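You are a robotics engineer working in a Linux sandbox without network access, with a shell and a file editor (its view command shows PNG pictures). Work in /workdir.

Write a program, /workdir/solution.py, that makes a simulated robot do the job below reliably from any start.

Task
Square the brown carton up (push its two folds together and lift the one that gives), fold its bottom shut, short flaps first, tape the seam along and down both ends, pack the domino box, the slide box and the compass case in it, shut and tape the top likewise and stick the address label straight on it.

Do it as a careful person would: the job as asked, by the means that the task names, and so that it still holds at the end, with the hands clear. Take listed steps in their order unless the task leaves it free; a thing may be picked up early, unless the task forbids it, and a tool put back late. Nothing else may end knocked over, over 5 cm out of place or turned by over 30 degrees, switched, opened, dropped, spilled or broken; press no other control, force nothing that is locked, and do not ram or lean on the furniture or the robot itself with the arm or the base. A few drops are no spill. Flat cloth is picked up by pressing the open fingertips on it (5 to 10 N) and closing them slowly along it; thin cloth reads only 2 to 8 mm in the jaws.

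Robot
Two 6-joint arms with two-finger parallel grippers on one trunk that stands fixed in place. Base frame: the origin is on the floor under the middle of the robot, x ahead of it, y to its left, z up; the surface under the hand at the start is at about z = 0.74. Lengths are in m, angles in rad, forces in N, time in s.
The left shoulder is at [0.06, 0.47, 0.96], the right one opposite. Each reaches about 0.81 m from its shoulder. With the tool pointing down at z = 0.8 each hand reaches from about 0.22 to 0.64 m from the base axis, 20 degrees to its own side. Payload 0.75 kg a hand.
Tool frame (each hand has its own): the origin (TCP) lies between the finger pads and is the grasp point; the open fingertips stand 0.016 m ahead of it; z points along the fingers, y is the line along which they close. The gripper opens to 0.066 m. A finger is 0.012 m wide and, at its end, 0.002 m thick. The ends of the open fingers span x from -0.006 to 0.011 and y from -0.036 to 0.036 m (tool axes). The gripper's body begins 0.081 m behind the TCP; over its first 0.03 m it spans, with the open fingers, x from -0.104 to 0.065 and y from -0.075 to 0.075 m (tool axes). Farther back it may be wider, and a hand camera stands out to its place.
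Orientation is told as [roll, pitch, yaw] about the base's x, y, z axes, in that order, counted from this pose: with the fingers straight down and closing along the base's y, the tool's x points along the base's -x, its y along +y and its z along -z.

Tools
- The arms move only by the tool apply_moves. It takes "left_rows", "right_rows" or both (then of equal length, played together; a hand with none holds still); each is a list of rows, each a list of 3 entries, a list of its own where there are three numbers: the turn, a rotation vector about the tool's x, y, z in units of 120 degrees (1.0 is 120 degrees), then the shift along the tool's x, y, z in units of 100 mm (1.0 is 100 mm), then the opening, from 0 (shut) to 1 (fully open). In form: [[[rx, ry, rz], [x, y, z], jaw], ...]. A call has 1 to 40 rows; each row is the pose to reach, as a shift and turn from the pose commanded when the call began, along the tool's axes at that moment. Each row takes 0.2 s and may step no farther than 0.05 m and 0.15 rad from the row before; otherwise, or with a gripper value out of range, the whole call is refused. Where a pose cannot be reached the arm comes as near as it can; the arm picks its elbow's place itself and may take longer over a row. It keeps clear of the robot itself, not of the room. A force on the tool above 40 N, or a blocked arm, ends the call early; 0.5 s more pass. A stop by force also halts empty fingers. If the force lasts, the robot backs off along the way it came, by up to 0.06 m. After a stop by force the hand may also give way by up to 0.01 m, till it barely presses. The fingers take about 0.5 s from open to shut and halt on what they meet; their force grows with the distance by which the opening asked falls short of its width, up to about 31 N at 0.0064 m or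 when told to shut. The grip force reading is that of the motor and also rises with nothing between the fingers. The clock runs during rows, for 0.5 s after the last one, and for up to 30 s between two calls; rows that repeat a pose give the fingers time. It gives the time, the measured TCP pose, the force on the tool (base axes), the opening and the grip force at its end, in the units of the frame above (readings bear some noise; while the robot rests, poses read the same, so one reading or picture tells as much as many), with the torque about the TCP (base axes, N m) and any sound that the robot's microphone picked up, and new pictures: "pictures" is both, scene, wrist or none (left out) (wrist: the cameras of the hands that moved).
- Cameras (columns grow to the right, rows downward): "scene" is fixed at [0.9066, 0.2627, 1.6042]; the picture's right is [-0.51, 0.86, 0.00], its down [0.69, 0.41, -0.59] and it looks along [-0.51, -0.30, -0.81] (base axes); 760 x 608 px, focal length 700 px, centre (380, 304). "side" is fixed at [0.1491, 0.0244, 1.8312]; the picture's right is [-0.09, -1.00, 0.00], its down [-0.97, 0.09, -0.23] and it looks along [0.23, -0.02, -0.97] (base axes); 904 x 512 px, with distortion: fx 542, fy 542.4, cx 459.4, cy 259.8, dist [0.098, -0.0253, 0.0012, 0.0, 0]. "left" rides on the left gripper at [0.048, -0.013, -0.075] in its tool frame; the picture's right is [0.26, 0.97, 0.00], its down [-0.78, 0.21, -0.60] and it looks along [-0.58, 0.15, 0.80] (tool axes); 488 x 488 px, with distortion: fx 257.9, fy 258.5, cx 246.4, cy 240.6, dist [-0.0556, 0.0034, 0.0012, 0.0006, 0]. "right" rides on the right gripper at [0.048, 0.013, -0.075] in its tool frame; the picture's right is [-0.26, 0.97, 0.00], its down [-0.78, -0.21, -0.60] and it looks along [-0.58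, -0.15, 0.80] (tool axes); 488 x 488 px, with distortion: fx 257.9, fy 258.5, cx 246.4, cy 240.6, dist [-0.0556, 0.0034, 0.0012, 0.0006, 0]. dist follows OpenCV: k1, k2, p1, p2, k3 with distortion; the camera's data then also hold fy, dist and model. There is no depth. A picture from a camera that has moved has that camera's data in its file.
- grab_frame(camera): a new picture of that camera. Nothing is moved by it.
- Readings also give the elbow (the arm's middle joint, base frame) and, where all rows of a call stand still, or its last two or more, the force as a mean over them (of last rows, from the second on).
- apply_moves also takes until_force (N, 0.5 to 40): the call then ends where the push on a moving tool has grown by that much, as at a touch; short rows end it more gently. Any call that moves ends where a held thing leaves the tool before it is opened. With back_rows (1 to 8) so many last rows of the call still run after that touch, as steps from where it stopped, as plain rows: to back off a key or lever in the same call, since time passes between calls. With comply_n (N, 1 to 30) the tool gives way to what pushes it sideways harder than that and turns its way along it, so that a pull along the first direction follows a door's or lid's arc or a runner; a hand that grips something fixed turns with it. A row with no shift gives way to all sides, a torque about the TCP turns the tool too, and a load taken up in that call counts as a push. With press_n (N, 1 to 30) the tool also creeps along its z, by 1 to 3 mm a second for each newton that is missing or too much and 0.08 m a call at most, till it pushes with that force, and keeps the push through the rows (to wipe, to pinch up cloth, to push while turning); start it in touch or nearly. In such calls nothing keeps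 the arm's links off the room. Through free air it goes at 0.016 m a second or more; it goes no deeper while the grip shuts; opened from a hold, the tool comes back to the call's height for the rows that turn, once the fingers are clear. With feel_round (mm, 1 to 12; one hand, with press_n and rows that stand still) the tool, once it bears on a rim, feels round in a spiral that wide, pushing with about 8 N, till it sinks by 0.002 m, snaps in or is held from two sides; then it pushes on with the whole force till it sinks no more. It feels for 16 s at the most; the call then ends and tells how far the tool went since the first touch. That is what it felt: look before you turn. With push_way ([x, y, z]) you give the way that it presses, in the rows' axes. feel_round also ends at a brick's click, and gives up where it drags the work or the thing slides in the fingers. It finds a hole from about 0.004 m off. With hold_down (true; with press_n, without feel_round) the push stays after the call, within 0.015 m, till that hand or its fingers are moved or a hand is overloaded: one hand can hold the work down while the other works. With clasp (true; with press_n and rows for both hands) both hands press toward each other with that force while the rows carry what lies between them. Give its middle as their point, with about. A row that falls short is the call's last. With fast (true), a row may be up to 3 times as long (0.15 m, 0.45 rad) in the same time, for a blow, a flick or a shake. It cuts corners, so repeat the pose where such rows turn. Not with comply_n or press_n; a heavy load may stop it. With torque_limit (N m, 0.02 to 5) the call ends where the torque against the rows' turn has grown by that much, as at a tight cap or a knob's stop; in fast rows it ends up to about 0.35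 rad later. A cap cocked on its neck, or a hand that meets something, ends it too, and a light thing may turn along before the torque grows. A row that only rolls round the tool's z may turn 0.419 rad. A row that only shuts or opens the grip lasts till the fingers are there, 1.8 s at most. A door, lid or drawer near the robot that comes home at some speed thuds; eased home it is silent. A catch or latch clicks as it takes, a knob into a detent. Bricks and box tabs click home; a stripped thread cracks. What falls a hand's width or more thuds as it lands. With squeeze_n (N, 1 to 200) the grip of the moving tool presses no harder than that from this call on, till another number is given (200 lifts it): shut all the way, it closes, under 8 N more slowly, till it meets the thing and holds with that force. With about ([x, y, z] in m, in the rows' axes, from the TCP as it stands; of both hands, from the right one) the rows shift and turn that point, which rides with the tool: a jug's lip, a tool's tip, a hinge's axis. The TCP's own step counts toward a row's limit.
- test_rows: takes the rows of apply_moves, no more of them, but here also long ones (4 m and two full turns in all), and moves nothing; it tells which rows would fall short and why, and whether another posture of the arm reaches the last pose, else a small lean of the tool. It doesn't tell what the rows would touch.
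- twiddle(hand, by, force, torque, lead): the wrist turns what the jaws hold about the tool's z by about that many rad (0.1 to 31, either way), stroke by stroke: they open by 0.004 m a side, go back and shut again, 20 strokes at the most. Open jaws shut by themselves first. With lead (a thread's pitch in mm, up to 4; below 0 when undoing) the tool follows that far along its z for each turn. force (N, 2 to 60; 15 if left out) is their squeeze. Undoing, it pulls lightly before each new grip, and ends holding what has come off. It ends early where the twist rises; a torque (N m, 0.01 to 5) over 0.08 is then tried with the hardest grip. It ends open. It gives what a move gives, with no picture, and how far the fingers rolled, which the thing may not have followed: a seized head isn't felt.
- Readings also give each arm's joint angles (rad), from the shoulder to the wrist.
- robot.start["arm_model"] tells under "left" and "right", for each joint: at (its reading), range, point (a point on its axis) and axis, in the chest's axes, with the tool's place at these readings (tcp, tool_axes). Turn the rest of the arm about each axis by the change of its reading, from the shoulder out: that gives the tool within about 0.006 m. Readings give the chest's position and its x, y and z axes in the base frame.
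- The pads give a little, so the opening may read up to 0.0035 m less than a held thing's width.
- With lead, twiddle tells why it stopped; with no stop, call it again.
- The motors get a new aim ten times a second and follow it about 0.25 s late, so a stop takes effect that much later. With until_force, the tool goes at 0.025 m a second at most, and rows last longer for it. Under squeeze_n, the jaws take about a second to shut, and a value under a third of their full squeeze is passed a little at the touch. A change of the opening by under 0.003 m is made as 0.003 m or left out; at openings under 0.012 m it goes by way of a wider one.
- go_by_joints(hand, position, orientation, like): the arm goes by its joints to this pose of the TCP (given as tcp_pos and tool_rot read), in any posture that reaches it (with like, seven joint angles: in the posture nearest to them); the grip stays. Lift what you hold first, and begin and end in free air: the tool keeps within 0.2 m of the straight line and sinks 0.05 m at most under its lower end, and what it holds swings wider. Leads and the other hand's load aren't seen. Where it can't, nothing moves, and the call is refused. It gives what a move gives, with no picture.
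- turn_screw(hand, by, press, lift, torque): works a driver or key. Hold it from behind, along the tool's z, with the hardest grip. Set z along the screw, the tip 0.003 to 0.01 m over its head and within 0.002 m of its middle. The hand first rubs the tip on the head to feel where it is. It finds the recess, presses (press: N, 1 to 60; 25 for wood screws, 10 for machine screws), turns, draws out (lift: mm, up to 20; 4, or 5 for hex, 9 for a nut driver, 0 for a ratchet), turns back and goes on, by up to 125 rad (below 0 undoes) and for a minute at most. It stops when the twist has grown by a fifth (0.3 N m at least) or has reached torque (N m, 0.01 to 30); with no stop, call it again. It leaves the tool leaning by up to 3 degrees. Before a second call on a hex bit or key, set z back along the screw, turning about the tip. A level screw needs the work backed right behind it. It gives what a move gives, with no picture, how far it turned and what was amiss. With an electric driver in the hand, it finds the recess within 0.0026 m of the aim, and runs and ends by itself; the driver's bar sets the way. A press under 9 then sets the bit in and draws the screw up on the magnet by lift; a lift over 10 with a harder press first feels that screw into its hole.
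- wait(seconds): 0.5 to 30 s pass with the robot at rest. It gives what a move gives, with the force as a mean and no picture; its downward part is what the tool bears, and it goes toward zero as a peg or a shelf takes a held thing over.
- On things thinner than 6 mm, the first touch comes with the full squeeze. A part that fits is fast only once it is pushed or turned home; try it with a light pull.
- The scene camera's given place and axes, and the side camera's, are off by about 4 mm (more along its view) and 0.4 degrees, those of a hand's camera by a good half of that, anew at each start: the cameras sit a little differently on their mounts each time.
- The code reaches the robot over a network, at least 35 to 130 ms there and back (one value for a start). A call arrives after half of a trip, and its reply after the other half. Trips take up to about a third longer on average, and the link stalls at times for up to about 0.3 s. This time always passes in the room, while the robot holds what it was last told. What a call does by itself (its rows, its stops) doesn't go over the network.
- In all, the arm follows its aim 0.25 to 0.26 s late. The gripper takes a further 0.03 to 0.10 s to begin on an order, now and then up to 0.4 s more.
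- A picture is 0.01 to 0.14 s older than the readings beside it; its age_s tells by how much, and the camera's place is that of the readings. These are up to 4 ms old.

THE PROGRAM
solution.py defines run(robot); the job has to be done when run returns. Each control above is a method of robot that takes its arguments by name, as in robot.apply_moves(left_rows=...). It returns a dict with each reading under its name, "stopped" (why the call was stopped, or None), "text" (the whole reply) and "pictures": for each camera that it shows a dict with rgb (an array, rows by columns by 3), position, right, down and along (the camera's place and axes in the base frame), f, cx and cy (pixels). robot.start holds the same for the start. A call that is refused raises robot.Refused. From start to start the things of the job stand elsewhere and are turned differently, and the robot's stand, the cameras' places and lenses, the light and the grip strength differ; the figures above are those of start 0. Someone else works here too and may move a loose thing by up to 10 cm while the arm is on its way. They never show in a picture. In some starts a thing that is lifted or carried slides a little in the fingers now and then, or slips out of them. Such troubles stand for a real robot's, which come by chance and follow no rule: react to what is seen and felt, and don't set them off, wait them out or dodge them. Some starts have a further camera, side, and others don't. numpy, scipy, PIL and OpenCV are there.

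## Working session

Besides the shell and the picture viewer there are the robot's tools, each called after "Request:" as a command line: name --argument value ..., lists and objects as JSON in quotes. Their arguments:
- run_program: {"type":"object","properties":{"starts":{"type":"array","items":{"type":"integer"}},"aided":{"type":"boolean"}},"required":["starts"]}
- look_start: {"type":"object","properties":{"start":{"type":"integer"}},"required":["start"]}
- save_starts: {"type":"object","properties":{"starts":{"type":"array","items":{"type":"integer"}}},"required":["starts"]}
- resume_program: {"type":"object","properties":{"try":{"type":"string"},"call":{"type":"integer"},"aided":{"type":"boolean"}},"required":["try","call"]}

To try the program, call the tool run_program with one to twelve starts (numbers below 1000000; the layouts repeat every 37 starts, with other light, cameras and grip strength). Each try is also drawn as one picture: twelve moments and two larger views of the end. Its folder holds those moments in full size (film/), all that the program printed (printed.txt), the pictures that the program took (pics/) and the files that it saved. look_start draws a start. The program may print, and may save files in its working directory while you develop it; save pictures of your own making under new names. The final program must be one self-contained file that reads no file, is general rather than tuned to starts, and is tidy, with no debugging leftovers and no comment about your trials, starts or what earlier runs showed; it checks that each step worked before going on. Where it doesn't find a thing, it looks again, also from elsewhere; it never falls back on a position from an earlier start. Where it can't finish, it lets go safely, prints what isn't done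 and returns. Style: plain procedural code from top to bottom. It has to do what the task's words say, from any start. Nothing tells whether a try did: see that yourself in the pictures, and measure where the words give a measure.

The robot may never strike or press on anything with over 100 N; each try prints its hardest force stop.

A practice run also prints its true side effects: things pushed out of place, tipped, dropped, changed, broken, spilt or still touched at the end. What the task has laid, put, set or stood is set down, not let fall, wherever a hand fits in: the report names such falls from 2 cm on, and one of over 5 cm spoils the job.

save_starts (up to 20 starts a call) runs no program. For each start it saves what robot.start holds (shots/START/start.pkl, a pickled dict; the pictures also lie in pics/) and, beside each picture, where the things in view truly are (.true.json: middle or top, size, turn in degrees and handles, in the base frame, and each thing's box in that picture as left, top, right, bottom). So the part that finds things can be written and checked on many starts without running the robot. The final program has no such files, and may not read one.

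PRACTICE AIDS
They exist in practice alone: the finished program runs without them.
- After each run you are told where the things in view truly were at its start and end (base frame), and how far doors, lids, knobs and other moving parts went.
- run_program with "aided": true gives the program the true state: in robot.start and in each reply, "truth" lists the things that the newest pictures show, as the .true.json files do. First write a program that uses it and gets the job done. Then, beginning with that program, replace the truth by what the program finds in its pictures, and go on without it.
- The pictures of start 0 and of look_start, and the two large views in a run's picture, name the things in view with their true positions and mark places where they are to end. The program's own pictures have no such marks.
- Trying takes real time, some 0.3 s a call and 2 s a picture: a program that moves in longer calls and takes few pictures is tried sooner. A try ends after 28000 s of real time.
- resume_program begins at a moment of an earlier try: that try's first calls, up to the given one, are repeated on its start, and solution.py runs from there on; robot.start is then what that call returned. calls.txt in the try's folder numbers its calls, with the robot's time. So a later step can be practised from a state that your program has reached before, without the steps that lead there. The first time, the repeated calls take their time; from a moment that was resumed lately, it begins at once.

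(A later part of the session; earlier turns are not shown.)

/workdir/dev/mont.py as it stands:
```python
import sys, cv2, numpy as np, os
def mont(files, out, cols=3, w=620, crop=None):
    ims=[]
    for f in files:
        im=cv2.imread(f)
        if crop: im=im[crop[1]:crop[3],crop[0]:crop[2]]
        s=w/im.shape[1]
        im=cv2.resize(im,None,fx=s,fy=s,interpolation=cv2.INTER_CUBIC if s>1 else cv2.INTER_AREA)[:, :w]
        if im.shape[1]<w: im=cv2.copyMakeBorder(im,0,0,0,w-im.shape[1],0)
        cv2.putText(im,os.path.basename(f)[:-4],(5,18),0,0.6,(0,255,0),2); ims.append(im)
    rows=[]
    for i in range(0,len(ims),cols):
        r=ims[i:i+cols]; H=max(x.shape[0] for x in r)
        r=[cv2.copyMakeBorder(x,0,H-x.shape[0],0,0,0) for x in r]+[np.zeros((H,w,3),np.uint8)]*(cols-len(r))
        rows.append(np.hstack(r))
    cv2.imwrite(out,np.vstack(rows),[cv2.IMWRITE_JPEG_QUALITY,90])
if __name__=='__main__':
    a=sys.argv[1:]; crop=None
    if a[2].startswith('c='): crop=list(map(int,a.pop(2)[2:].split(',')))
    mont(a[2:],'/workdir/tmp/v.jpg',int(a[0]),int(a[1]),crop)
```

```bash
cd /workdir/dev; cat p1_base.py p3_plan.py
```

```text
"""Set up, pack, tape and label the brown carton."""
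import cv2
import numpy as np
from scipy.ndimage import map_coordinates
from scipy.sparse.csgraph import dijkstra
from scipy.spatial import ConvexHull
from scipy.spatial.distance import cdist
from scipy.spatial.transform import Rotation

TABLE = 0.74
X, Y, Z = np.eye(3)
DOWN = np.diag([-1.0, 1.0, -1.0])
HANDS = ('left', 'right')
SIGN = {'left': -1.0, 'right': 1.0}

# What the program knows: commands, calibration and where things are.
S = {'cmd': {}, 'aim': {}, 'way': {}, 'force': {}, 'jaw': {}, 'cal': {}, 'gain': {}, 'mount': {}, 'things': {}, 'load': {},
     'point': {}, 'weight': {}, 'place': {}, 'held': {}, 'rest': {}, 'done': [], 'guesses': []}
LINK = {}


class Failed(Exception):
    """A step that can't be finished."""


def check(condition, complaint):
    if not condition:
        raise Failed(complaint)


# ---------------------------------------------------------------- geometry

def unit(v):
    v = np.asarray(v, float)
    return v / np.linalg.norm(v)


def turn(vector):
    return cv2.Rodrigues(np.asarray(vector, float))[0]


def rot(axis, degrees):
    return turn(unit(axis) * np.radians(degrees))


def pose(p=(0, 0, 0), R=np.eye(3)):
    T = np.eye(4)
    T[:3, :3] = R
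    T[:3, 3] = p
    return T


def small(x):
    """Pose from a shift and a rotation vector."""
    return pose(x[:3], turn(x[3:6]))


def planar(x, y, yaw, z=TABLE):
    return pose([x, y, z], turn([0, 0, yaw]))


def yaw_of(T):
    return np.arctan2(T[1, 0], T[0, 0])


def wrap(angle):
    return (angle + np.pi) % (2 * np.pi) - np.pi


def inv(T):
    return pose(-T[:3, :3].T @ T[:3, 3], T[:3, :3].T)


def apply(T, points):
    return np.asarray(points, float) @ T[:3, :3].T + T[:3, 3]


def shifted(T, d):
    return pose(T[:3, 3] + d, T[:3, :3])


def frame(z, y):
    """Axes with the given z, and y as near as can be to the given one."""
    z = unit(z)
    y = unit(np.asarray(y, float) - z * np.dot(y, z))
    return np.column_stack([np.cross(y, z), y, z])


def tip(p, R):
    """Tool pose that puts the middle between the fingertips at p."""
    return pose(np.asarray(p, float) - R @ [0.002, 0, 0.016], R)


def lattice(xs, ys, z, count=24):
    return np.stack(np.meshgrid(np.linspace(*xs, count), np.linspace(*ys, count), [z]), -1).reshape(-1, 3)


def rotvec(R):
    return Rotation.from_matrix(R).as_rotvec()


def between(A, B, t):
    R = A[:3, :3] @ turn(t * rotvec(A[:3, :3].T @ B[:3, :3]))
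    return pose(A[:3, 3] + t * (B[:3, 3] - A[:3, 3]), R)


def gap(A, B):
    cos = (np.trace(A[:3, :3].T @ B[:3, :3]) - 1) / 2
    return np.linalg.norm(A[:3, 3] - B[:3, 3]), np.arccos(np.clip(cos, -1, 1))


# -------------------------------------------------------------- kinematics

LIMITS = np.array([[-3.054, 3.054], [-1.815, 1.222], [0.035, 3.107],
                   [-3.054, 3.054], [-1.833, 2.199], [-3.054, 3.054]])
LINKS = np.array([[0, 0, 0], [0, 0, 0], [0.0595, 0, 0.3], [0, 0, 0.2], [0, 0, 0.1], [0, 0, 0.1997]])
STIFFNESS = np.array([70, 270, 240, 80, 120, 6.0])
FRICTION = np.array([0.0016, 0.0130, 0.0068, 0.002, 0.002, 0.002])
# An arm's calibration: joint offsets (6), base pose (6), camera mount (6).
ARM_PRIOR = np.r_[np.radians([1, 1, 1, 3, 3, 3]), [0.007] * 3, np.radians([0.8, 0.8, 0.01]),
                  [0.002] * 3, np.radians([0.25] * 3)]
NOMINAL = np.zeros(18)


def shoulder(hand, cal):
    return shifted(small(cal[6:12]), [0.06, -0.47 * SIGN[hand], 0.96])


def chain(hand, q, cal=None):
    """Frames of the six links; the last is the tool's."""
    cal = S['cal'][hand] if cal is None else cal
    T, frames = shoulder(hand, cal), []
    for j, angle in enumerate(q + cal[:6]):
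        T = T @ pose(LINKS[j], turn(angle * (Y if j in (1, 2, 4) else SIGN[hand] * Z)))
        frames.append(T)
    return frames


def fk(hand, q, cal=None):
    return chain(hand, q, cal)[-1]


def postures(hand, T, cal=None):
    """Joint readings for a tool pose: none, or one for each way the wrist can bend."""
    cal = S['cal'][hand] if cal is None else cal
    s, T = SIGN[hand], inv(shoulder(hand, cal)) @ T
    w = T[:3, 3] - LINKS[5, 2] * T[:3, 2]
    upper, lower, crank = np.hypot(0.3, 0.0595), 0.3, np.arctan2(0.0595, 0.3)
    cos = (w @ w - upper ** 2 - lower ** 2) / (2 * upper * lower)
    if abs(cos) > 1:
        return []
    waist, bend = np.arctan2(w[1], w[0]), np.arccos(cos)
    lift = np.arctan2(np.hypot(w[0], w[1]), w[2]) - np.arctan2(lower * np.sin(bend), upper + lower * cos) - crank
    M = (turn(waist * Z) @ turn((lift + bend + crank) * Y)).T @ T[:3, :3]
    pitch = np.arccos(np.clip(M[2, 2], -1, 1))
    return [wrap(np.array([s * waist, lift, bend + crank, s * np.arctan2(k * M[1, 2], k * M[0, 2]), k * pitch,
                           s * np.arctan2(k * M[2, 1], -k * M[2, 0])]) - cal[:6]) for k in (1, -1)]


def margin(q):
    """How far the joints are from their ends and from a stretched elbow."""
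    return min(np.min(q - LIMITS[:, 0]), np.min(LIMITS[:, 1] - q), q[2] - 0.36)


def nearest(hand, T, like, cal=None):
    found = [q for q in postures(hand, T, cal) if margin(q) > 0.02]
    return min(found, key=lambda q: np.abs(q - like).sum()) if found else None


def sag(hand, q):
    """How far gravity pulls the joints from their command."""
    F = chain(hand, q, NOMINAL)
    masses = [(1, 0.8, apply(F[1], [0.04, 0, 0.2])), (2, 0.32, apply(F[2], [0, 0, 0.1])),
              (2, 0.41, apply(F[3], [0, 0, 0.05])), (2, 0.7, apply(F[4], [0, 0, 0.1]))]
    out = np.zeros(6)
    for j in (1, 2):
        out[j] = 0.0026 * sum(F[j][:3, 1] @ np.cross(c - F[j][:3, 3], -9.81 * m * Z) for k, m, c in masses if k >= j)
    return out


def lead(hand, q, force):
    """How far the command has to lie ahead of the joints to bear the load and to push with this force."""
    F = chain(hand, q)
    middle, weight = S['weight'].get(hand, (np.zeros(3), 0))
    points = apply(F[5], [S['point'].get(hand, [0, 0, 0.016]), middle])
    axes = [T[:3, 1] if j in (1, 2, 4) else SIGN[hand] * T[:3, 2] for j, T in enumerate(F)]
    return np.array([axis @ np.cross(points - T[:3, 3], [force, weight * Z]).sum(0) for axis, T in zip(axes, F)]) / STIFFNESS


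def read_pose(hand, reply):
    return pose(reply[hand + '_tcp_pos'], Rotation.from_euler('xyz', reply[hand + '_tool_rot']).as_matrix() @ DOWN)


def joints(hand):
    """The joint readings, refined by the finer reading of the tool's place."""
    q = np.delete(LINK['last'][hand + '_joint angles'], 2)
    fine = min(postures(hand, read_pose(hand, LINK['last']), NOMINAL) or [q], key=lambda p: np.abs(p - q).sum())
    return fine if np.abs(fine - q).max() < 0.01 else q


def tool(hand):
    """Where the tool truly is."""
    return fk(hand, joints(hand))


def aimed(hand):
    """Where the tool was last sent."""
    return fk(hand, S['aim'][hand])


def width(hand):
    return LINK['last'][hand + '_width']


# ------------------------------------------------------------------ motion

def call(name, **args):
    reply = getattr(LINK['robot'], name)(**args)
    if name != 'grab_frame':
        LINK['last'] = reply
        LINK['sounds'] = LINK.get('sounds', '') + ''.join(line for line in reply['text'].splitlines() if line.startswith('heard'))
    after_call(name, reply)  # DEV
    return reply


def listen():
    """What the microphone has picked up since it was last asked."""
    return LINK.pop('sounds', '')


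def resync(hand, q=None):
    """Give the arm a command that is known exactly: this posture, or to stay where it is."""
    q = joints(hand) if q is None else q
    T = fk(hand, q - sag(hand, q), NOMINAL)
    call('go_by_joints', hand=hand, position=T[:3, 3].tolist(), like=np.insert(q, 2, 0).tolist(),
         orientation=Rotation.from_matrix(T[:3, :3] @ DOWN).as_euler('xyz').tolist())
    S['cmd'][hand], S['aim'][hand], S['way'][hand], S['force'][hand] = T, q, np.zeros(6), np.zeros(3)


def follow(hand, poses, start=None):
    """Joint path through the poses, or None if the arm can't follow them."""
    q, path = S['aim'][hand] if start is None else start, []
    for T in poses:
        new = nearest(hand, T, q)
        if new is None or np.abs(new - q).max() > 0.9:
            return None
        q = new
        path.append(q)
    return path


def subdivide(ways, step, angle, rows=1):
    """Cut the hands' way points into common small steps."""
    out = {hand: [] for hand in ways}
    for k in range(max(len(way) for way in ways.values()) - 1):
        legs = {hand: (way[min(k, len(way) - 1)], way[min(k + 1, len(way) - 1)]) for hand, way in ways.items()}
        sizes = [gap(*leg) for leg in legs.values()]
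        n = int(max(rows, *(np.ceil(max(d / step, a / angle) - 1e-6) for d, a in sizes)))
        for hand, leg in legs.items():
            out[hand] += [between(*leg, (i + 1) / n) for i in range(n)]
    return out


def play(paths, jaws=None, rest=0, forces=None):
    """Run joint paths, one row for each point, making up for sag and friction and adding the forces to push with."""
    S['jaw'].update(jaws or {})
    poses = {}
    for hand, path in paths.items():
        poses[hand], q, way = [S['cmd'][hand]], S['aim'][hand], S['way'][hand]
        before = S['force'][hand]
        S['force'][hand] = np.asarray((forces or {}).get(hand, before), float)
        ahead = q + lead(hand, q, before)
        for k, q in enumerate(path):
            behind, ahead = ahead, q + lead(hand, q, before + (S['force'][hand] - before) * (k + 1) / len(path))
            way = np.clip(way + (ahead - behind) / 0.002, -1, 1)
            poses[hand].append(fk(hand, ahead - sag(hand, q) + way * FRICTION, NOMINAL))
        poses[hand] += poses[hand][-1:] * rest
        S['aim'][hand], S['way'][hand] = q, way
    poses = subdivide(poses, 0.048, 0.145)
    for i in range(0, len(next(iter(poses.values()))), 40):
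        args = {}
        for hand in paths:
            steps = [inv(S['cmd'][hand]) @ T for T in poses[hand][i:i + 40]]
            args[hand + '_rows'] = [[(rotvec(D[:3, :3]) / np.radians(120)).tolist(), (10 * D[:3, 3]).tolist(), S['jaw'][hand]]
                                    for D in steps]
            S['cmd'][hand] = poses[hand][i:i + 40][-1]
        reply = call('apply_moves', **args)
        if reply['stopped'] or 'out of reach' in reply['text']:
            for hand in paths:
                resync(hand)
            raise Failed(reply['stopped'] or 'an arm does not reach')


def move(left=None, right=None, jaws=None, step=0.03, angle=0.11, rest=0, forces=None, rows=1):
    """Move the hands in straight lines through one pose or a list of poses each."""
    goals = {'left': left, 'right': right}
    ways = {}
    for hand in HANDS:
        if goals[hand] is not None or hand in (jaws or {}) or hand in (forces or {}):
            goal = aimed(hand) if goals[hand] is None else goals[hand]
            ways[hand] = [aimed(hand)] + (goal if isinstance(goal, list) else [goal])
    paths = {hand: follow(hand, poses) for hand, poses in subdivide(ways, step, angle, rows).items()}
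    check(None not in paths.values(), 'an arm does not reach')
    play(paths, jaws, rest, forces)


def swing(goals, jaws=None, speed=1.0):
    """Move by joints, through one posture or a list of postures for each hand."""
    ways = {hand: [S['aim'][hand]] + (goal if isinstance(goal, list) else [goal]) for hand, goal in goals.items()}
    paths = {hand: [] for hand in goals}
    for k in range(max(len(way) for way in ways.values()) - 1):
        legs = {hand: (way[min(k, len(way) - 1)], way[min(k + 1, len(way) - 1)]) for hand, way in ways.items()}
        n = 1
        for hand, (a, b) in legs.items():
            poses = [fk(hand, a + t * (b - a)) for t in np.linspace(0, 1, 9)]
            d, r = 8 * np.max([gap(A, B) for A, B in zip(poses, poses[1:])], 0)
            n = max(n, int(np.ceil(max(d / 0.033, r / 0.115, np.abs(b - a).max() / 0.2) / speed)))
        for hand, (a, b) in legs.items():
            paths[hand] += [a + (i + 1) / n * (b - a) for i in range(n)]
    play(paths, jaws)


def grip(rest=3, **jaws):
    move(jaws=jaws, rest=rest)



# ---------------------------------------------------------------- planning

FURNITURE = [(pose([0.7, 0, TABLE - 0.1]), np.array([0.6, 1.2, 0.1])),
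             (pose([0, 0, 0.73]), np.array([0.175, 0.7, 0.1]))]


def obstacles(skip=()):
    """Poses and half sizes of the blocks that the arms keep off."""
    blocks = [] if 'table' in skip else list(FURNITURE)
    for name, (poses, halves) in S['things'].items():
        if name not in skip:
            blocks += zip(poses, halves)
    return np.array([T for T, _ in blocks]), np.array([half for _, half in blocks])


def distances(centres, radii, blocks):
    poses, halves = blocks
    d = np.abs(np.einsum('nbi,bij->nbj', centres[:, None] - poses[:, :3, 3], poses[:, :3, :3])) - halves
    return np.linalg.norm(np.maximum(d, 0), axis=2) + np.minimum(d.max(2), 0) - radii[:, None]


def loaded_balls(hand, q, jaw=None):
    centres, radii = arm_balls(hand, q, 0.066 * (S['jaw'][hand] if jaw is None else jaw))
    if hand in S['load']:
        load = S['load'][hand]
        return np.vstack([centres, apply(fk(hand, q), load[:, :3])]), np.r_[radii, load[:, 3]]
    return centres, radii


def clearance(hand, q, blocks, jaw=None, other=None, first=0):
    """Least distance of an arm, from its ball number `first` on, to the blocks and the other arm's balls."""
    centres, radii = loaded_balls(hand, q, jaw)
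    least = distances(centres[first:], radii[first:], blocks).min()
    if other is not None:
        least = min(least, np.min(cdist(centres, other[0]) - radii[:, None] - other[1]) - 0.005)
    return least


def other_arm(hand):
    other = HANDS[hand == 'left']
    return loaded_balls(other, S['aim'][other])


def travel(hand, goal, jaw=None, room=0.02, skip=()):
    """Bring an arm to a posture on a way that is clear of everything known."""
    start, blocks, other = S['aim'][hand], obstacles(skip), other_arm(hand)
    jaw = None if hand in S['load'] else jaw
    wide = max(S['jaw'][hand], jaw or 0)
    nodes = [start, goal]
    ends = [clearance(hand, q, blocks, wide, other) for q in nodes]
    for q in (start, goal):
        T = fk(hand, q)
        for way in (Z, -T[:3, 2], unit(Z - X), unit(Z - SIGN[hand] * Y)):
            nodes += [nearest(hand, shifted(T, d * way), q) for d in (0.04, 0.09, 0.16)]
    rng = np.random.default_rng(0)
    for t in rng.random(40):
        nodes.append(np.r_[rng.uniform([-0.2, -0.7, 0.7], [1.1, 0.3, 1.9]), (start + t * (goal - start))[3:]])
    nodes = np.array(nodes[:2] + [q for q in nodes[2:] if q is not None and clearance(hand, q, blocks, wide, other) > room])

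    def free(a, b):
        count = int(np.max(np.abs(b - a) * [40, 40, 35, 15, 18, 10])) + 2
        for t in np.linspace(0, 1, count + 1)[1:-1]:
            q = a + t * (b - a)
            need = min(room, *(end - 0.002 + 0.05 * np.abs(q - node).max() for end, node in zip(ends, nodes)))
            if clearance(hand, q, blocks, wide, other) < need:
                return False
        return True

    cost, checked = cdist(*[nodes * [2, 2, 2, 1, 1, 0.5]] * 2) + 0.1, set()
    while True:
        lengths, before = dijkstra(cost, indices=0, return_predecessors=True)
        if np.isinf(lengths[1]):
            raise Failed('no clear way for the %s arm' % hand)
        way = [1]
        while way[0] != 0:
            way.insert(0, before[way[0]])
        for leg in zip(way, way[1:]):
            if leg not in checked and not free(*nodes[list(leg)]):
                cost[leg] = 0
                break
            checked.add(leg)
        else:
            break
    swing({hand: list(nodes[way[1:]])}, None if jaw is None else {hand: jaw})
    if np.abs(joints(hand) - goal).max() > 0.3:
        log('POSTURE', joints(hand), goal)  # DEV
        resync(hand, goal)


def park(*hands):
    for hand in hands or HANDS:
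        travel(hand, np.array([0.15, -0.35, 1.65, 0, 1.6, 0.15]), 1)


def camera_on(hand, eye, target, up):
    """Tool pose that lets the hand's camera look from eye at target, seen above the fingers."""
    camera = pose(eye, frame(np.asarray(target) - eye, -np.asarray(up, float)) @ rot(X, -14))
    return camera @ inv(S['mount'][hand])


def settle(within=0.0015, tries=3, **goals):
    """Correct the commands until the hands truly are at these poses."""
    for _ in range(tries):
        errors = {hand: T[:3, 3] - tool(hand)[:3, 3] for hand, T in goals.items()}
        fixes = {hand: shifted(aimed(hand), np.clip(e, -0.01, 0.01)) for hand, e in errors.items() if np.abs(e).max() > within}
        if not fixes:
            break
        move(**fixes)


def rate(hand, poses, blocks, jaw, other=None, first=0):
    """The best joint path through the poses, with a mark for its room to the joints' ends and to the blocks."""
    best = (-np.inf, None)
    poses = poses[:1] + subdivide({hand: poses}, 0.08, 0.3)[hand]
    for start in postures(hand, poses[0]):
        path = follow(hand, poses, start)
        if path is not None:
            joint_room = min(0.4, *(min(margin(q), abs(q[4]) - 0.1) for q in path))
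            room = min(0.4, *(20 * clearance(hand, q, blocks, jaw, other, first) for q in path))
            effort = 0.02 * np.abs(path[0] - S['aim'][hand]).max() + 0.15 * (start[4] < 0)
            best = max(best, (min(joint_room, room) + 0.1 * (joint_room + room) - effort, path), key=lambda b: b[0])
    return best


def choose(hand, paths, blocks, jaw, other=None, first=0):
    """The best of some paths: its mark, its joint path and the path itself."""
    options = [(*rate(hand, path, blocks, jaw, other, first), path) for path in paths]
    return max(options, key=lambda option: option[0], default=(-np.inf, None, None))


def enter(hand, paths, blocks, jaw, room=0.01, first=0):
    """Choose a path and travel to its start."""
    mark, q, path = choose(hand, paths, blocks, jaw, other_arm(hand), first)
    log('  enter', hand, sys._getframe(1).f_code.co_qualname.split('.')[0], round(mark, 2), [p is path for p in paths + [None]].index(True))  # DEV
    check(q is not None, 'the %s arm does not reach' % hand)
    travel(hand, q[0], jaw, room)
    return path


def watch(target, hands=HANDS, distance=0.36):
    """Bring the hands' cameras to where they see the target from their own sides."""
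    for hand in hands:
        blocks, other, options = obstacles(), other_arm(hand), []
        for side in (55, 75, 95):
            for height in (35, 50):
                way = rot(Z, SIGN[hand] * side) @ rot(Y, height) @ -X
                for up in (-Z, unit(-Z - X), -X):
                    T = camera_on(hand, target + distance * way, target, up)
                    options.append(rate(hand, [T], blocks, 1, other))
        travel(hand, max(options, key=lambda o: o[0])[1][0], 1)
```

```bash
cd /workdir/runs; cat 082_start25/log.txt | cut -c1-220 | sed -n 1,140p; ls 082_start25 082_start25/pics | head -80
```

```text
flat [ 0.498   0.1    -1.5708] 0.72625345
flat [ 0.498   0.1    -1.5708] 0.72857225
flat [ 0.498   0.1    -1.5708] 0.7306479
[[ 0.4952  0.0928 -1.5732]]
172/192 94/110 92/94 91/93 82/92 87/100 78/88 68/88 79/99 82/96 70/73 84/89 110/121 94/97 98/100 92/107 103/113 77/80 99/113 105/108 102/107 108/120 81/92 87/98
[ 0.4  0.2 -0.6 -1.2  0.5  0.1 -4.1  0.7  1.4]
[-0.1  0.2  0.2  0.7  1.  -0.   0.2 -0.1 -0.3]
OFF [-4.6419  0.7698  0.    ] yaw -0.1
STEP 0 finding the carton done t=95 real 144 
== MARK 1 56
  THING domino box   [0.411 0.444] 1 err [ 0.6 -1.6] -0.3 spread [0.5 0.3] 43/61 37/74 55/78 0/0
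  THING slide box    [0.395 0.338] 44 err [ 1.2 -0.3] 0.2 spread [0.4 0.4] 55/55 26/65 42/55 0/0
  THING compass case [ 0.486 -0.374] 26 err [-0.5 -1. ] -3.4 spread [0.6 0.6] 6/29 34/42 0/0 46/53
  THING tape gun     [ 0.5   -0.202] 11  spread [0.3 0.3] 108/170 79/88 0/0 138/157
  THING label        [0.57  0.407] -90 err [-1.4 -1.7] 0.0 spread [0.6 0.5] 42/46 49/55 50/54 0/0
STEP 1 finding the other things done t=95 real 13 
== MARK 2 60
site [0.44 0.09] -82.0
  THING slide box    [0.395 0.338] 44 err [ 1.2 -0.5] 0.1 spread [0.1 0.1] 35/35 26/50 108/156
  THING slide box    [0.394 0.339] 44 err [ 0.9 -0.1] -0.0 spread [0.1 0.1] 118/156
  THING slide box    [0.314 0.345] 73 err [ 1.  -0.3] -0.5 spread [0.1 0.1] 36/36 35/54 116/156
STEP 2 making room done t=118 real 35 
== MARK 3 75
  enter left slide_flat 0.46 5
  enter right slide_flat 0.22 5
  FIT [0.495 0.093 0.746] yaw -90 2,0,0,0,0,0,0,0,0 0.82 125/137 98/118 20/20 65/81 err [ 0 -1  0] dev [1 1 1]
  FIT [0.441 0.091 0.746] yaw -84 2,0,0,0,0,0,0,0,0 0.82 127/141 121/143 24/28 67/82 err [ 0 -1  0] dev [1 1 1]
  enter left square_up 0.44 0
  enter right square_up 0.2 0
  FIT [0.442 0.091 0.746] yaw -84 2,0,0,0,0,0,0,0,0 0.79 147/163 104/127 14/24 9/12 err [ 0 -1  0] dev [1 1 1]
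  folds 2 3 [-186.9    4.8] [183.3   7.8] slack -2.3
     C [0.439, 0.165, 0.742] yaw -83.0 tilt 0 corner 2 2 bottom ?,-0,0,0 top ?,-0,0,0
  folds 2 17 [-186.4    5.6] [182.7   7.9] slack -3.3
     C [0.44, 0.165, 0.743] yaw -83.0 tilt 1 corner 2 2 bottom ?,0,0,0 top ?,-0,0,0
  folds 12.0 17 [-186.6    5.7] [180.5  31.1] slack -2.6
     C [0.439, 0.165, 0.743] yaw -84.0 tilt 1 corner 11 11 bottom ?,0,0,0 top ?,-0,0,0
  folds 28.0 15 [-186.2    5.8] [162.9  78.7] slack -5.3
     C [0.44, 0.165, 0.743] yaw -83.0 tilt 1 corner 31 31 bottom 0,0,0,0 top ?,-0,0,0
  folds 45.0 10 [-128.8    2.8] [188.1 117.1] slack -8.4
     C [0.445, 0.107, 0.742] yaw -84.0 tilt 0 corner 50 50 bottom 0,0,0,0 top ?,-0,0,0
  folds 65.0 7 [-53.9   2.2] [217.1 144.3] slack -10.7
     C [0.45, 0.031, 0.742] yaw -84.0 tilt 0 corner 71 71 bottom 0,0,0,0 top ?,-0,0,0
  folds 92.0 5 [-10.2   4.1] [201.7 153.1] slack -5.2
     C [0.457, -0.012, 0.743] yaw -83.0 tilt 1 corner 94 94 bottom ?,0,0,0 top 0,-0,0,0
     C [0.457, -0.012, 0.742] yaw -83.0 tilt 0 corner 113 113 bottom 0,0,0,0 top ?,-0,0,0
     C [0.465, -0.001, 0.742] yaw -84.0 tilt 0 corner 135 135 bottom 0,0,0,0 top 0,-0,0,?
     C [0.455, -0.017, 0.742] yaw -83.0 tilt 0 corner 104 104 bottom ?,0,0,0 top ?,-0,0,0
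  FIT [ 0.452 -0.025  0.817] yaw -83 83,0,1,0,1,0,0,-1,0 0.83 102/115 94/104 125/153 101/114 err [ 0 -1 -1] dev [0 1 1]
STEP 3 squaring the carton done t=185 real 144 
== MARK 4 133
  enter right stand_up 0.42 3
  FIT [ 0.451 -0.025  0.818] yaw -83 83,1,1,2,2,0,0,-1,-0 0.80 101/116 65/76 27/29 34/43 err [0 0 0] dev [1 1 1]
     C [0.279, -0.009, 0.862] yaw -90.0 tilt 89 corner 83 83 bottom 0,0,0,0 top 0,-0,0,?
  FIT [ 0.35  -0.018  0.864] yaw -90 83,2,0,1,2,0,0,-1,-0 0.50 78/199 51/94 51/91 105/163 err [ 1 -1  2] dev [3 1 2]
  FIT [ 0.35  -0.018  0.863] yaw -90 83,2,0,0,2,0,0,-1,-0 0.51 82/199 53/94 51/91 103/163 err [ 1 -1  2] dev [3 1 2]
  FIT [ 0.346 -0.006  0.817] yaw -51 94,1,1,1,2,0,0,-1,-0 0.09 7/114 7/102 6/98 24/136 err [ -2   1 -67] dev [147  87 137]
STEP 4 standing it up done t=221 real 57 
== MARK 5 153
  THING domino box   [0.41  0.443] 1 err [-0.1 -2.4] 0.4 spread [0.9 0.6] 13/23 33/74
  THING compass case [ 0.486 -0.37 ] 98 err [-0.6  3. ] 69.0 spread [5.2 4.1] 0/1 5/14
  THING tape gun     [ 0.506 -0.2  ] 10  spread [1.4 1.5] 43/56 3/9
  THING label        [0.571 0.407] -90 err [-0.2 -1.8] -0.0 spread [0.8 0.6] 37/43 51/55
  THING slide box    [0.314 0.344] 73 err [ 0.6 -1.3] 0.1 spread [0.5 0.6] 48/48 47/68
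  enter left fold_first_flap 0.47 0
  FIT [ 0.35  -0.017  0.863] yaw -90 83,-0,1,-0,2,0,0,-1,-0 0.49 56/159 74/134 13/29 106/166 err [0 0 2] dev [1 1 2]
  FIT [ 0.35  -0.018  0.863] yaw -90 83,-1,2,0,2,0,0,-1,-0 0.50 62/160 73/134 13/29 104/164 err [ 0 -1  2] dev [1 2 2]
     C [0.288, -0.017, 0.86] yaw -90.0 tilt 88 corner 83 83 bottom 0,0,0,0 top -2,?,2,0
  enter right fold_first_flap 0.15 1
     C [0.289, -0.017, 0.86] yaw -90.0 tilt 88 corner 91 91 bottom 0,110,0,0 top -3,0,1,?
     C [0.288, -0.017, 0.86] yaw -90.0 tilt 88 corner 91 91 bottom 0,67,0,0 top -2,0,?,0
  FIT [ 0.36  -0.014  0.863] yaw -90 91,3,69,-0,2,0,0,-1,-0 0.58 96/186 44/91 89/116 111/172 err [0 0 1] dev [2 1 1]
   flap 4 3:-12 -8:-9 -12:-9 3:-12
   flap 6 0:152 0:152 0:149 -4:128
   flap 5 68:93 68:93 68:92 72:84
   flap 7 2:144 2:144 0:140 4:136
  FIT [ 0.36  -0.014  0.863] yaw -90 91,3,69,-0,2,0,0,-1,0 0.56 94/187 41/93 88/116 106/172 err [1 0 0] dev [2 1 1]
  enter left fold_other_flaps 0.09 1
  enter right fold_other_flaps 0.45 0
  FIT [ 0.361 -0.014  0.862] yaw -90 92,4,68,0,1,0,0,-1,0 0.53 74/156 71/124 29/40 26/37 err [1 0 0] dev [2 0 1]
  FIT [ 0.361 -0.014  0.862] yaw -90 92,4,68,0,1,0,0,-1,0 0.53 74/156 71/124 29/40 26/37 err [1 0 0] dev [2 0 1]
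     C [0.297, -0.028, 0.871] yaw -93.0 tilt 93 corner 87 87 bottom 44,86,-16,0 top -4,1,?,-0
  FIT [ 0.371 -0.033  0.864] yaw -92 89,50,86,6,90,0,1,-1,0 0.21 37/170 33/142 23/101 2/17 err [-1 -3 -9] dev [17 32 33]
  FIT [ 0.401 -0.01   0.863] yaw -93 91,48,90,2,89,0,0,-1,0 0.17 41/147 23/140 8/120 0/6 err [ 29  19 -10] dev [15 32 32]
  enter left fold_other_flaps 0.48 3
     C [0.299, -0.029, 0.872] yaw -92.0 tilt 93 corner 87 87 bottom 44,87,-15,0 top -4,1,?,-0
     C [0.307, -0.03, 0.866] yaw -90.0 tilt 91 corner 86 86 bottom 18,79,-15,0 top -4,1,?,-0
  FIT [ 0.361 -0.013  0.862] yaw -89 92,24,88,50,91,0,0,-1,0 0.09 8/125 17/111 0/29 5/66 err [  7  73 -11] dev [46 28 29]
  FIT [ 0.352 -0.083  0.863] yaw -62 91,26,90,49,84,0,0,-0,0 0.37 66/97 38/142 16/40 14/65 err [ -9   0 -10] dev [37 27 25]
  enter right press_long_flap 0.42 4
     C [0.335, -0.097, 0.864] yaw -56.0 tilt 90 corner 82 82 bottom 24,67,-15,-1 top -4,1,?,1
     C [0.335, -0.097, 0.864] yaw -56.0 tilt 90 corner 82 82 bottom 24,67,-15,-1 top -4,1,2,?
  FIT [ 0.358 -0.082  0.863] yaw -59 91,90,90,25,84,0,0,-0,0 0.15 13/89 33/163 7/75 0/17 err [-39 -25 -13] dev [28 24 23]
  FIT [ 0.393 -0.06   0.863] yaw -57 88,88,90,29,84,-0,0,-0,0 0.30 45/137 51/136 22/90 0/14 err [ -4  -3 -13] dev [30 27 22]
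  enter left press_long_flap 0.22 2
     C [0.338, -0.096, 0.864] yaw -57.0 tilt 90 corner 82 82 bottom 24,67,-16,-1 top -4,?,2,1
  FIT [ 0.341 -0.091  0.863] yaw -63 88,51,92,49,84,0,0,-0,0 0.11 10/169 14/86 18/142 22/184 err [-62 -38 -11] dev [34 22 23]
  FIT [ 0.403 -0.06   0.863] yaw -57 83,29,92,53,84,-0,1,-0,0 0.44 72/137 75/144 57/164 85/193 err [ -2  -8 -10] dev [33 27 24]
   flap 4 28:73 28:76 28:73 32:56
   flap 6 53:-65 -20:202 -16:171 -12:139
   flap 5 91:-4 68:45 64:35 72:34
   flap 7 83:7 -4:137 0:132 4:116
  FIT [ 0.403 -0.059  0.864] yaw -57 82,26,68,-20,-1,-0,1,-0,1 0.63 100/174 110/154 74/110 137/205 err [ 1  0 -1] dev [1 2 1]
  enter left turn_carton -inf 0
TROUBLE 0 the left arm does not reach @ shut_flaps:1801 turn_carton:1847 meet_carton:1231 prepare:1840 enter:961 #232
     T domino box [0.415, 0.445, 0.758] yaw 1.0 tilt 0 [0.74, 0.776]
     T slide box [0.318, 0.345, 0.758] yaw 73.0 tilt 0 [0.74, 0.776]
     T compass case [0.491, -0.374, 0.755] yaw -151.0 tilt 0 [0.74, 0.77]
     T address label [0.576, 0.408, 0.815] yaw -90.0 tilt 0 [0.814, 0.816]
     C [0.338, -0.093, 0.864] yaw -56.0 tilt 90 corner 82 82 bottom 24,67,-16,-2 top -4,1,?,1
  FIT [ 0.403 -0.06   0.864] yaw -56 82,27,68,-18,-1,-0,1,-0,1 0.67 102/160 23/30 105/136 92/134 err [ 1  0 -1] dev [1 2 1]
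  FIT [ 0.403 -0.06   0.863] yaw -56 82,27,68,-18,-1,-0,1,-0,1 0.67 102/160 23/30 104/136 91/134 err [ 1  0 -1] dev [1 2 1]
  FIT [ 0.403 -0.06   0.864] yaw -57 82,2,0,-18,-0,-0,1,-0,1 0.48 69/148 20/34 70/135 58/117 err [ 1 -6  3] dev [14 26 20]
  FIT [ 0.403 -0.06   0.864] yaw -57 82,2,68,-18,-0,-0,1,-0,1 0.55 82/161 23/31 92/148 76/140 err [-1 -1  0] dev [10  6  3]
  FIT [ 0.403 -0.06   0.863] yaw -57 82,27,90,27,86,-0,1,-0,1 0.47 52/90 21/37 53/114 57/129 err [-1 -7 -8] dev [21 27 27]
  FIT [ 0.403 -0.061  0.863] yaw -57 82,56,88,53,90,-0,1,-0,1 0.46 69/135 21/41 51/141 71/125 err [  0  -8 -12] dev [33 28 26]
  FIT [ 0.403 -0.061  0.864] yaw -57 82,86,90,92,90,-0,1,-0,1 0.46 75/148 25/48 60/131 68/146 err [  0  -8 -18] dev [39 28 21]
   flap 4 27:74 27:74 28:72 24:62
   flap 6 -18:244 -18:244 -20:239 -16:232
   flap 5 67:40 68:40 67:40 72:28
   flap 7 0:101 0:101 0:101 -4:92
  FIT [ 0.403 -0.06   0.863] yaw -56 82,27,68,-18,-1,-0,1,-0,1 0.67 106/161 21/30 103/136 91/134 err [ 1  0 -1] dev [1 2 1]
  THING slide box    [0.314 0.345] 73 err [ 1. -1.] -0.0 spread [0.4 0.5] 56/56 44/68 19/22 0/0
  THING domino box   [0.411 0.444] 1 err [ 0.2 -2.2] 0.1 spread [0.8 0.5] 49/61 36/74
  THING compass case [ 0.485 -0.375] 25 err [-1.3 -1.3] -4.0 spread [1.3 1.2] 11/29 18/31
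  THING tape gun     [ 0.5   -0.201] 11  spread [0.6 0.5] 102/161 13/11
  THING label        [0.57  0.407] -90 err [-1.1 -1.8] 0.0 spread [0.8 0.6] 45/46 50/55
  THING slide box    [0.314 0.344] 73 err [ 0.8 -1.3] -0.1 spread [0.5 0.6] 55/56 44/68
TROUBLE 1 the right hand has no room to take the tape gun @ shut_flaps:1792 clear_zone:1476 shift_gun:1421 approach:1119 #256
     T domino box [0.415, 0.445, 0.758] yaw 1.0 tilt 0 [0.74, 0.776]
     T slide box [0.318, 0.345, 0.758] yaw 73.0 tilt 0 [0.74, 0.776]
     T compass case [0.491, -0.374, 0.755] yaw -151.0 tilt 0 [0.74, 0.77]
     T address label [0.576, 0.408, 0.815] yaw -90.0 tilt 0 [0.814, 0.816]
     C [0.338, -0.093, 0.864] yaw -56.0 tilt 90 corner ? 82 bottom 24,67,?,-2 top ?,?,?,?
  FIT [ 0.403 -0.06   0.864] yaw -56 82,27,68,-18,-1,-0,1,-0,1 0.65 101/160 23/31 99/136 92/135 err [ 1  0 -1] dev [2 2 2]
  FIT [ 0.403 -0.06   0.864] yaw -57 82,27,68,-18,-1,-0,1,-0,1 0.66 102/160 23/31 100/136 92/135 err [ 1  0 -1] dev [2 2 2]
  FIT [ 0.402 -0.06   0.864] yaw -57 82,2,0,-18,1,-1,1,-0,1 0.52 71/146 21/31 69/133 70/117 err [ 0 -6  4] dev [14 26 20]
  FIT [ 0.403 -0.059  0.864] yaw -57 82,2,68,-17,0,-0,1,-0,1 0.58 94/160 23/31 87/143 82/139 err [-1 -1  0] dev [10  6  3]
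  FIT [ 0.402 -0.06   0.863] yaw -57 82,26,90,26,88,-1,1,-0,1 0.48 54/91 23/39 56/117 56/129 err [-1 -8 -8] dev [21 27 28]
  FIT [ 0.403 -0.061  0.862] yaw -57 82,56,85,54,90,-1,1,-0,1 0.52 78/134 24/42 50/139 87/126 err [ -1  -8 -13] dev [32 27 26]
  FIT [ 0.402 -0.06   0.864] yaw -57 83,86,90,94,90,-1,1,-0,1 0.47 72/149 25/48 57/140 82/146 err [ -1  -8 -18] dev [39 27 23]
082_start25:
calls.txt
film
film.png
keep_060_things.pkl
keep_081_fit.pkl
keep_090_fit.pkl
keep_096_fit.pkl
keep_133_fit.pkl
keep_139_fit.pkl
keep_153_fit.pkl
keep_160_fit.pkl
keep_179_fit.pkl
keep_185_fit.pkl
keep_195_fit.pkl
keep_208_fit.pkl
keep_220_fit.pkl
keep_232_fit.pkl
keep_248_fit.pkl
keep_272_fit.pkl
keep_296_fit.pkl
keep_320_fit.pkl
keep_344_fit.pkl
log.txt
mark_1.pkl
mark_2.pkl
mark_3.pkl
mark_4.pkl
mark_5.pkl
pics
printed.txt
solution.py

082_start25/pics:
000_left.json
000_left.png
000_right.json
000_right.png
000_scene.json
000_scene.png
000_side.json
000_side.png
006_side.json
006_side.png
007_scene.json
007_scene.png
010_left.json
010_left.png
012_left.json
012_left.png
014_left.json
014_left.png
017_left.json
017_left.png
020_left.json
020_left.png
022_left.json
022_left.png
025_left.json
025_left.png
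027_left.json
027_left.png
030_left.json
030_left.png
032_left.json
032_left.png
035_left.json
035_left.png
038_side.json
038_side.png
039_scene.json
039_scene.png
042_right.json
042_right.png
044_right.json
044_right.png
046_right.json
046_right.png
049_right.json
049_right.png
```

```bash
cd /workdir/runs/082_start25; sed -n 175,200p calls.txt | cut -c1-200; ls pics | grep png | awk -F_ '$1>=176 && $1<=200'; cd ../082_start34; grep -n "" log.txt | cut -c1-200 | sed -n '/MARK 5/,/TROUBLE 0/p'
```

```text
175 268.2 s apply_moves
176 268.3 s grab_frame
177 268.4 s grab_frame
178 268.5 s grab_frame
179 268.6 s grab_frame
180 280.0 s apply_moves
181 283.2 s apply_moves
182 283.3 s grab_frame
183 283.4 s grab_frame
184 283.6 s grab_frame
185 283.7 s grab_frame
186 286.4 s apply_moves
187 288.0 s apply_moves
188 293.2 s apply_moves
189 298.0 s apply_moves
190 298.1 s grab_frame
191 301.3 s apply_moves
192 301.4 s grab_frame
193 301.5 s grab_frame
194 301.6 s grab_frame
195 301.7 s grab_frame
196 304.3 s apply_moves
197 305.5 s apply_moves
198 307.1 s apply_moves
199 312.0 s apply_moves
200 312.1 s grab_frame
177_side.png
178_scene.png
179_left.png
180_right.png
181_side.png
182_scene.png
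184_side.png
185_scene.png
186_left.png
187_right.png
191_side.png
196_side.png
55:== MARK 5 138
56:  THING domino box   [0.362 0.372] -3 err [ 0.3 -1.2] -0.6 spread [0.6 0.3] 64/66 43/81
57:  THING slide box    [0.323 0.252] 160 err [ 0.1 -0.5] -0.1 spread [0.5 0.4] 64/76 22/33
58:  THING compass case [ 0.428 -0.475] 28 err [2.1 1.8] -0.1 spread [0.5 0.5] 52/60 28/40
59:  THING tape gun     [ 0.451 -0.296] 11 err [1.8 1.9] 0.6 spread [0.4 0.4] 49/141 118/129
60:  THING label        [0.519 0.312] -89 err [-0.9 -1. ] 0.7 spread [0.9 0.6] 0/0 62/67
61:  enter left fold_first_flap 0.47 0
62:  FIT [ 0.349 -0.02   0.865] yaw -90 85,-1,1,-4,2,1,2,-1,-0 0.50 15/59 54/70 8/16 83/153 err [ 1 -1  1] dev [2 2 0]
63:  FIT [ 0.349 -0.02   0.865] yaw -90 85,-1,1,-4,2,1,2,-1,-0 0.50 15/59 53/70 8/16 83/153 err [ 1 -1  1] dev [2 2 0]
64:     C [0.288, -0.017, 0.864] yaw -90.0 tilt 90 corner 84 84 bottom 0,0,0,0 top 0,?,0,0
65:  enter right fold_first_flap 0.19 1
66:     C [0.3, -0.013, 0.864] yaw -85.0 tilt 90 corner 87 87 bottom -2,112,-2,0 top -1,-0,?,0
67:     C [0.299, -0.014, 0.864] yaw -86.0 tilt 90 corner 87 87 bottom -1,68,-2,0 top 0,-0,?,0
68:  FIT [ 0.371 -0.007  0.864] yaw -86 87,2,70,-5,-0,1,2,-1,-0 0.48 73/152 39/80 72/114 74/170 err [1 1 0] dev [2 0 1]
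69:  FIT [ 0.371 -0.007  0.864] yaw -86 87,2,70,-5,-0,1,2,-1,-0 0.48 73/151 41/80 70/114 75/170 err [2 1 0] dev [2 0 1]
70:   flap 4 2:-34 -16:-17 -20:-19 2:-34
71:   flap 6 -5:-78 36:-19 28:-20 32:-21
72:   flap 5 69:42 69:42 68:38 72:30
73:   flap 7 0:81 0:81 0:81 4:70
74:  FIT [ 0.371 -0.007  0.864] yaw -86 87,-17,69,36,0,1,2,-1,0 0.37 33/129 27/59 69/118 45/144 err [-4  1 -2] dev [19  1  6]
75:  enter left fold_other_flaps 0.28 1
76:  enter right fold_other_flaps 0.31 1
77:  FIT [ 0.371 -0.008  0.864] yaw -87 88,-17,71,35,-0,1,2,-1,0 0.34 34/108 44/134 23/32 9/26 err [-6  0 -1] dev [17  1  6]
78:  FIT [ 0.371 -0.008  0.864] yaw -87 88,-17,71,35,-0,1,2,-1,0 0.34 34/108 44/134 23/32 9/26 err [-6  0 -1] dev [17  1  6]
79:     C [0.348, -0.049, 0.864] yaw -89.0 tilt 90 corner 78 78 bottom 39,72,-33,-6 top 1,-0,?,0
80:  FIT [ 0.374 -0.016  0.864] yaw -83 87,52,87,37,90,1,2,-1,0 0.04 0/113 8/128 5/100 2/27 err [-51  35  -8] dev [35 34 30]
81:  FIT [ 0.482 -0.091  0.863] yaw -43 88,48,90,44,90,1,2,-1,0 0.07 14/162 13/136 2/74 0/6 err [ 59 -48  -9] dev [85 65 30]
82:  enter left fold_other_flaps 0.45 5
83:TROUBLE 0 no clear way for the left arm @ shut_flaps:1804 fold_other_flaps:1773 enter:962 travel:899 #180
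```

```bash
cd /workdir/runs/082_start25/pics; python3 /workdir/dev/mont.py 3 600 184_side.png 185_scene.png 186_left.png 191_side.png 187_right.png ../../082_start34/pics/$(ls ../../082_start34/pics | grep scene.png | awk -F_ '$1>=160 && $1<=166' | tail -1); ls ../../082_start34/pics | grep png | awk -F_ '$1>=155 && $1<=185' | tr '\n' ' '; ls | grep png | awk -F_ '$1>=190 && $1<=215' | tr '\n' ' '
```

```text
160_side.png 161_scene.png 162_left.png 163_right.png 164_side.png 165_scene.png 167_side.png 168_scene.png 169_left.png 170_right.png 174_side.png 179_side.png 185_side.png 191_side.png 196_side.png 202_side.png 205_side.png 206_scene.png 207_left.png 208_right.png 212_side.png 213_scene.png 214_left.png 215_right.png 
```

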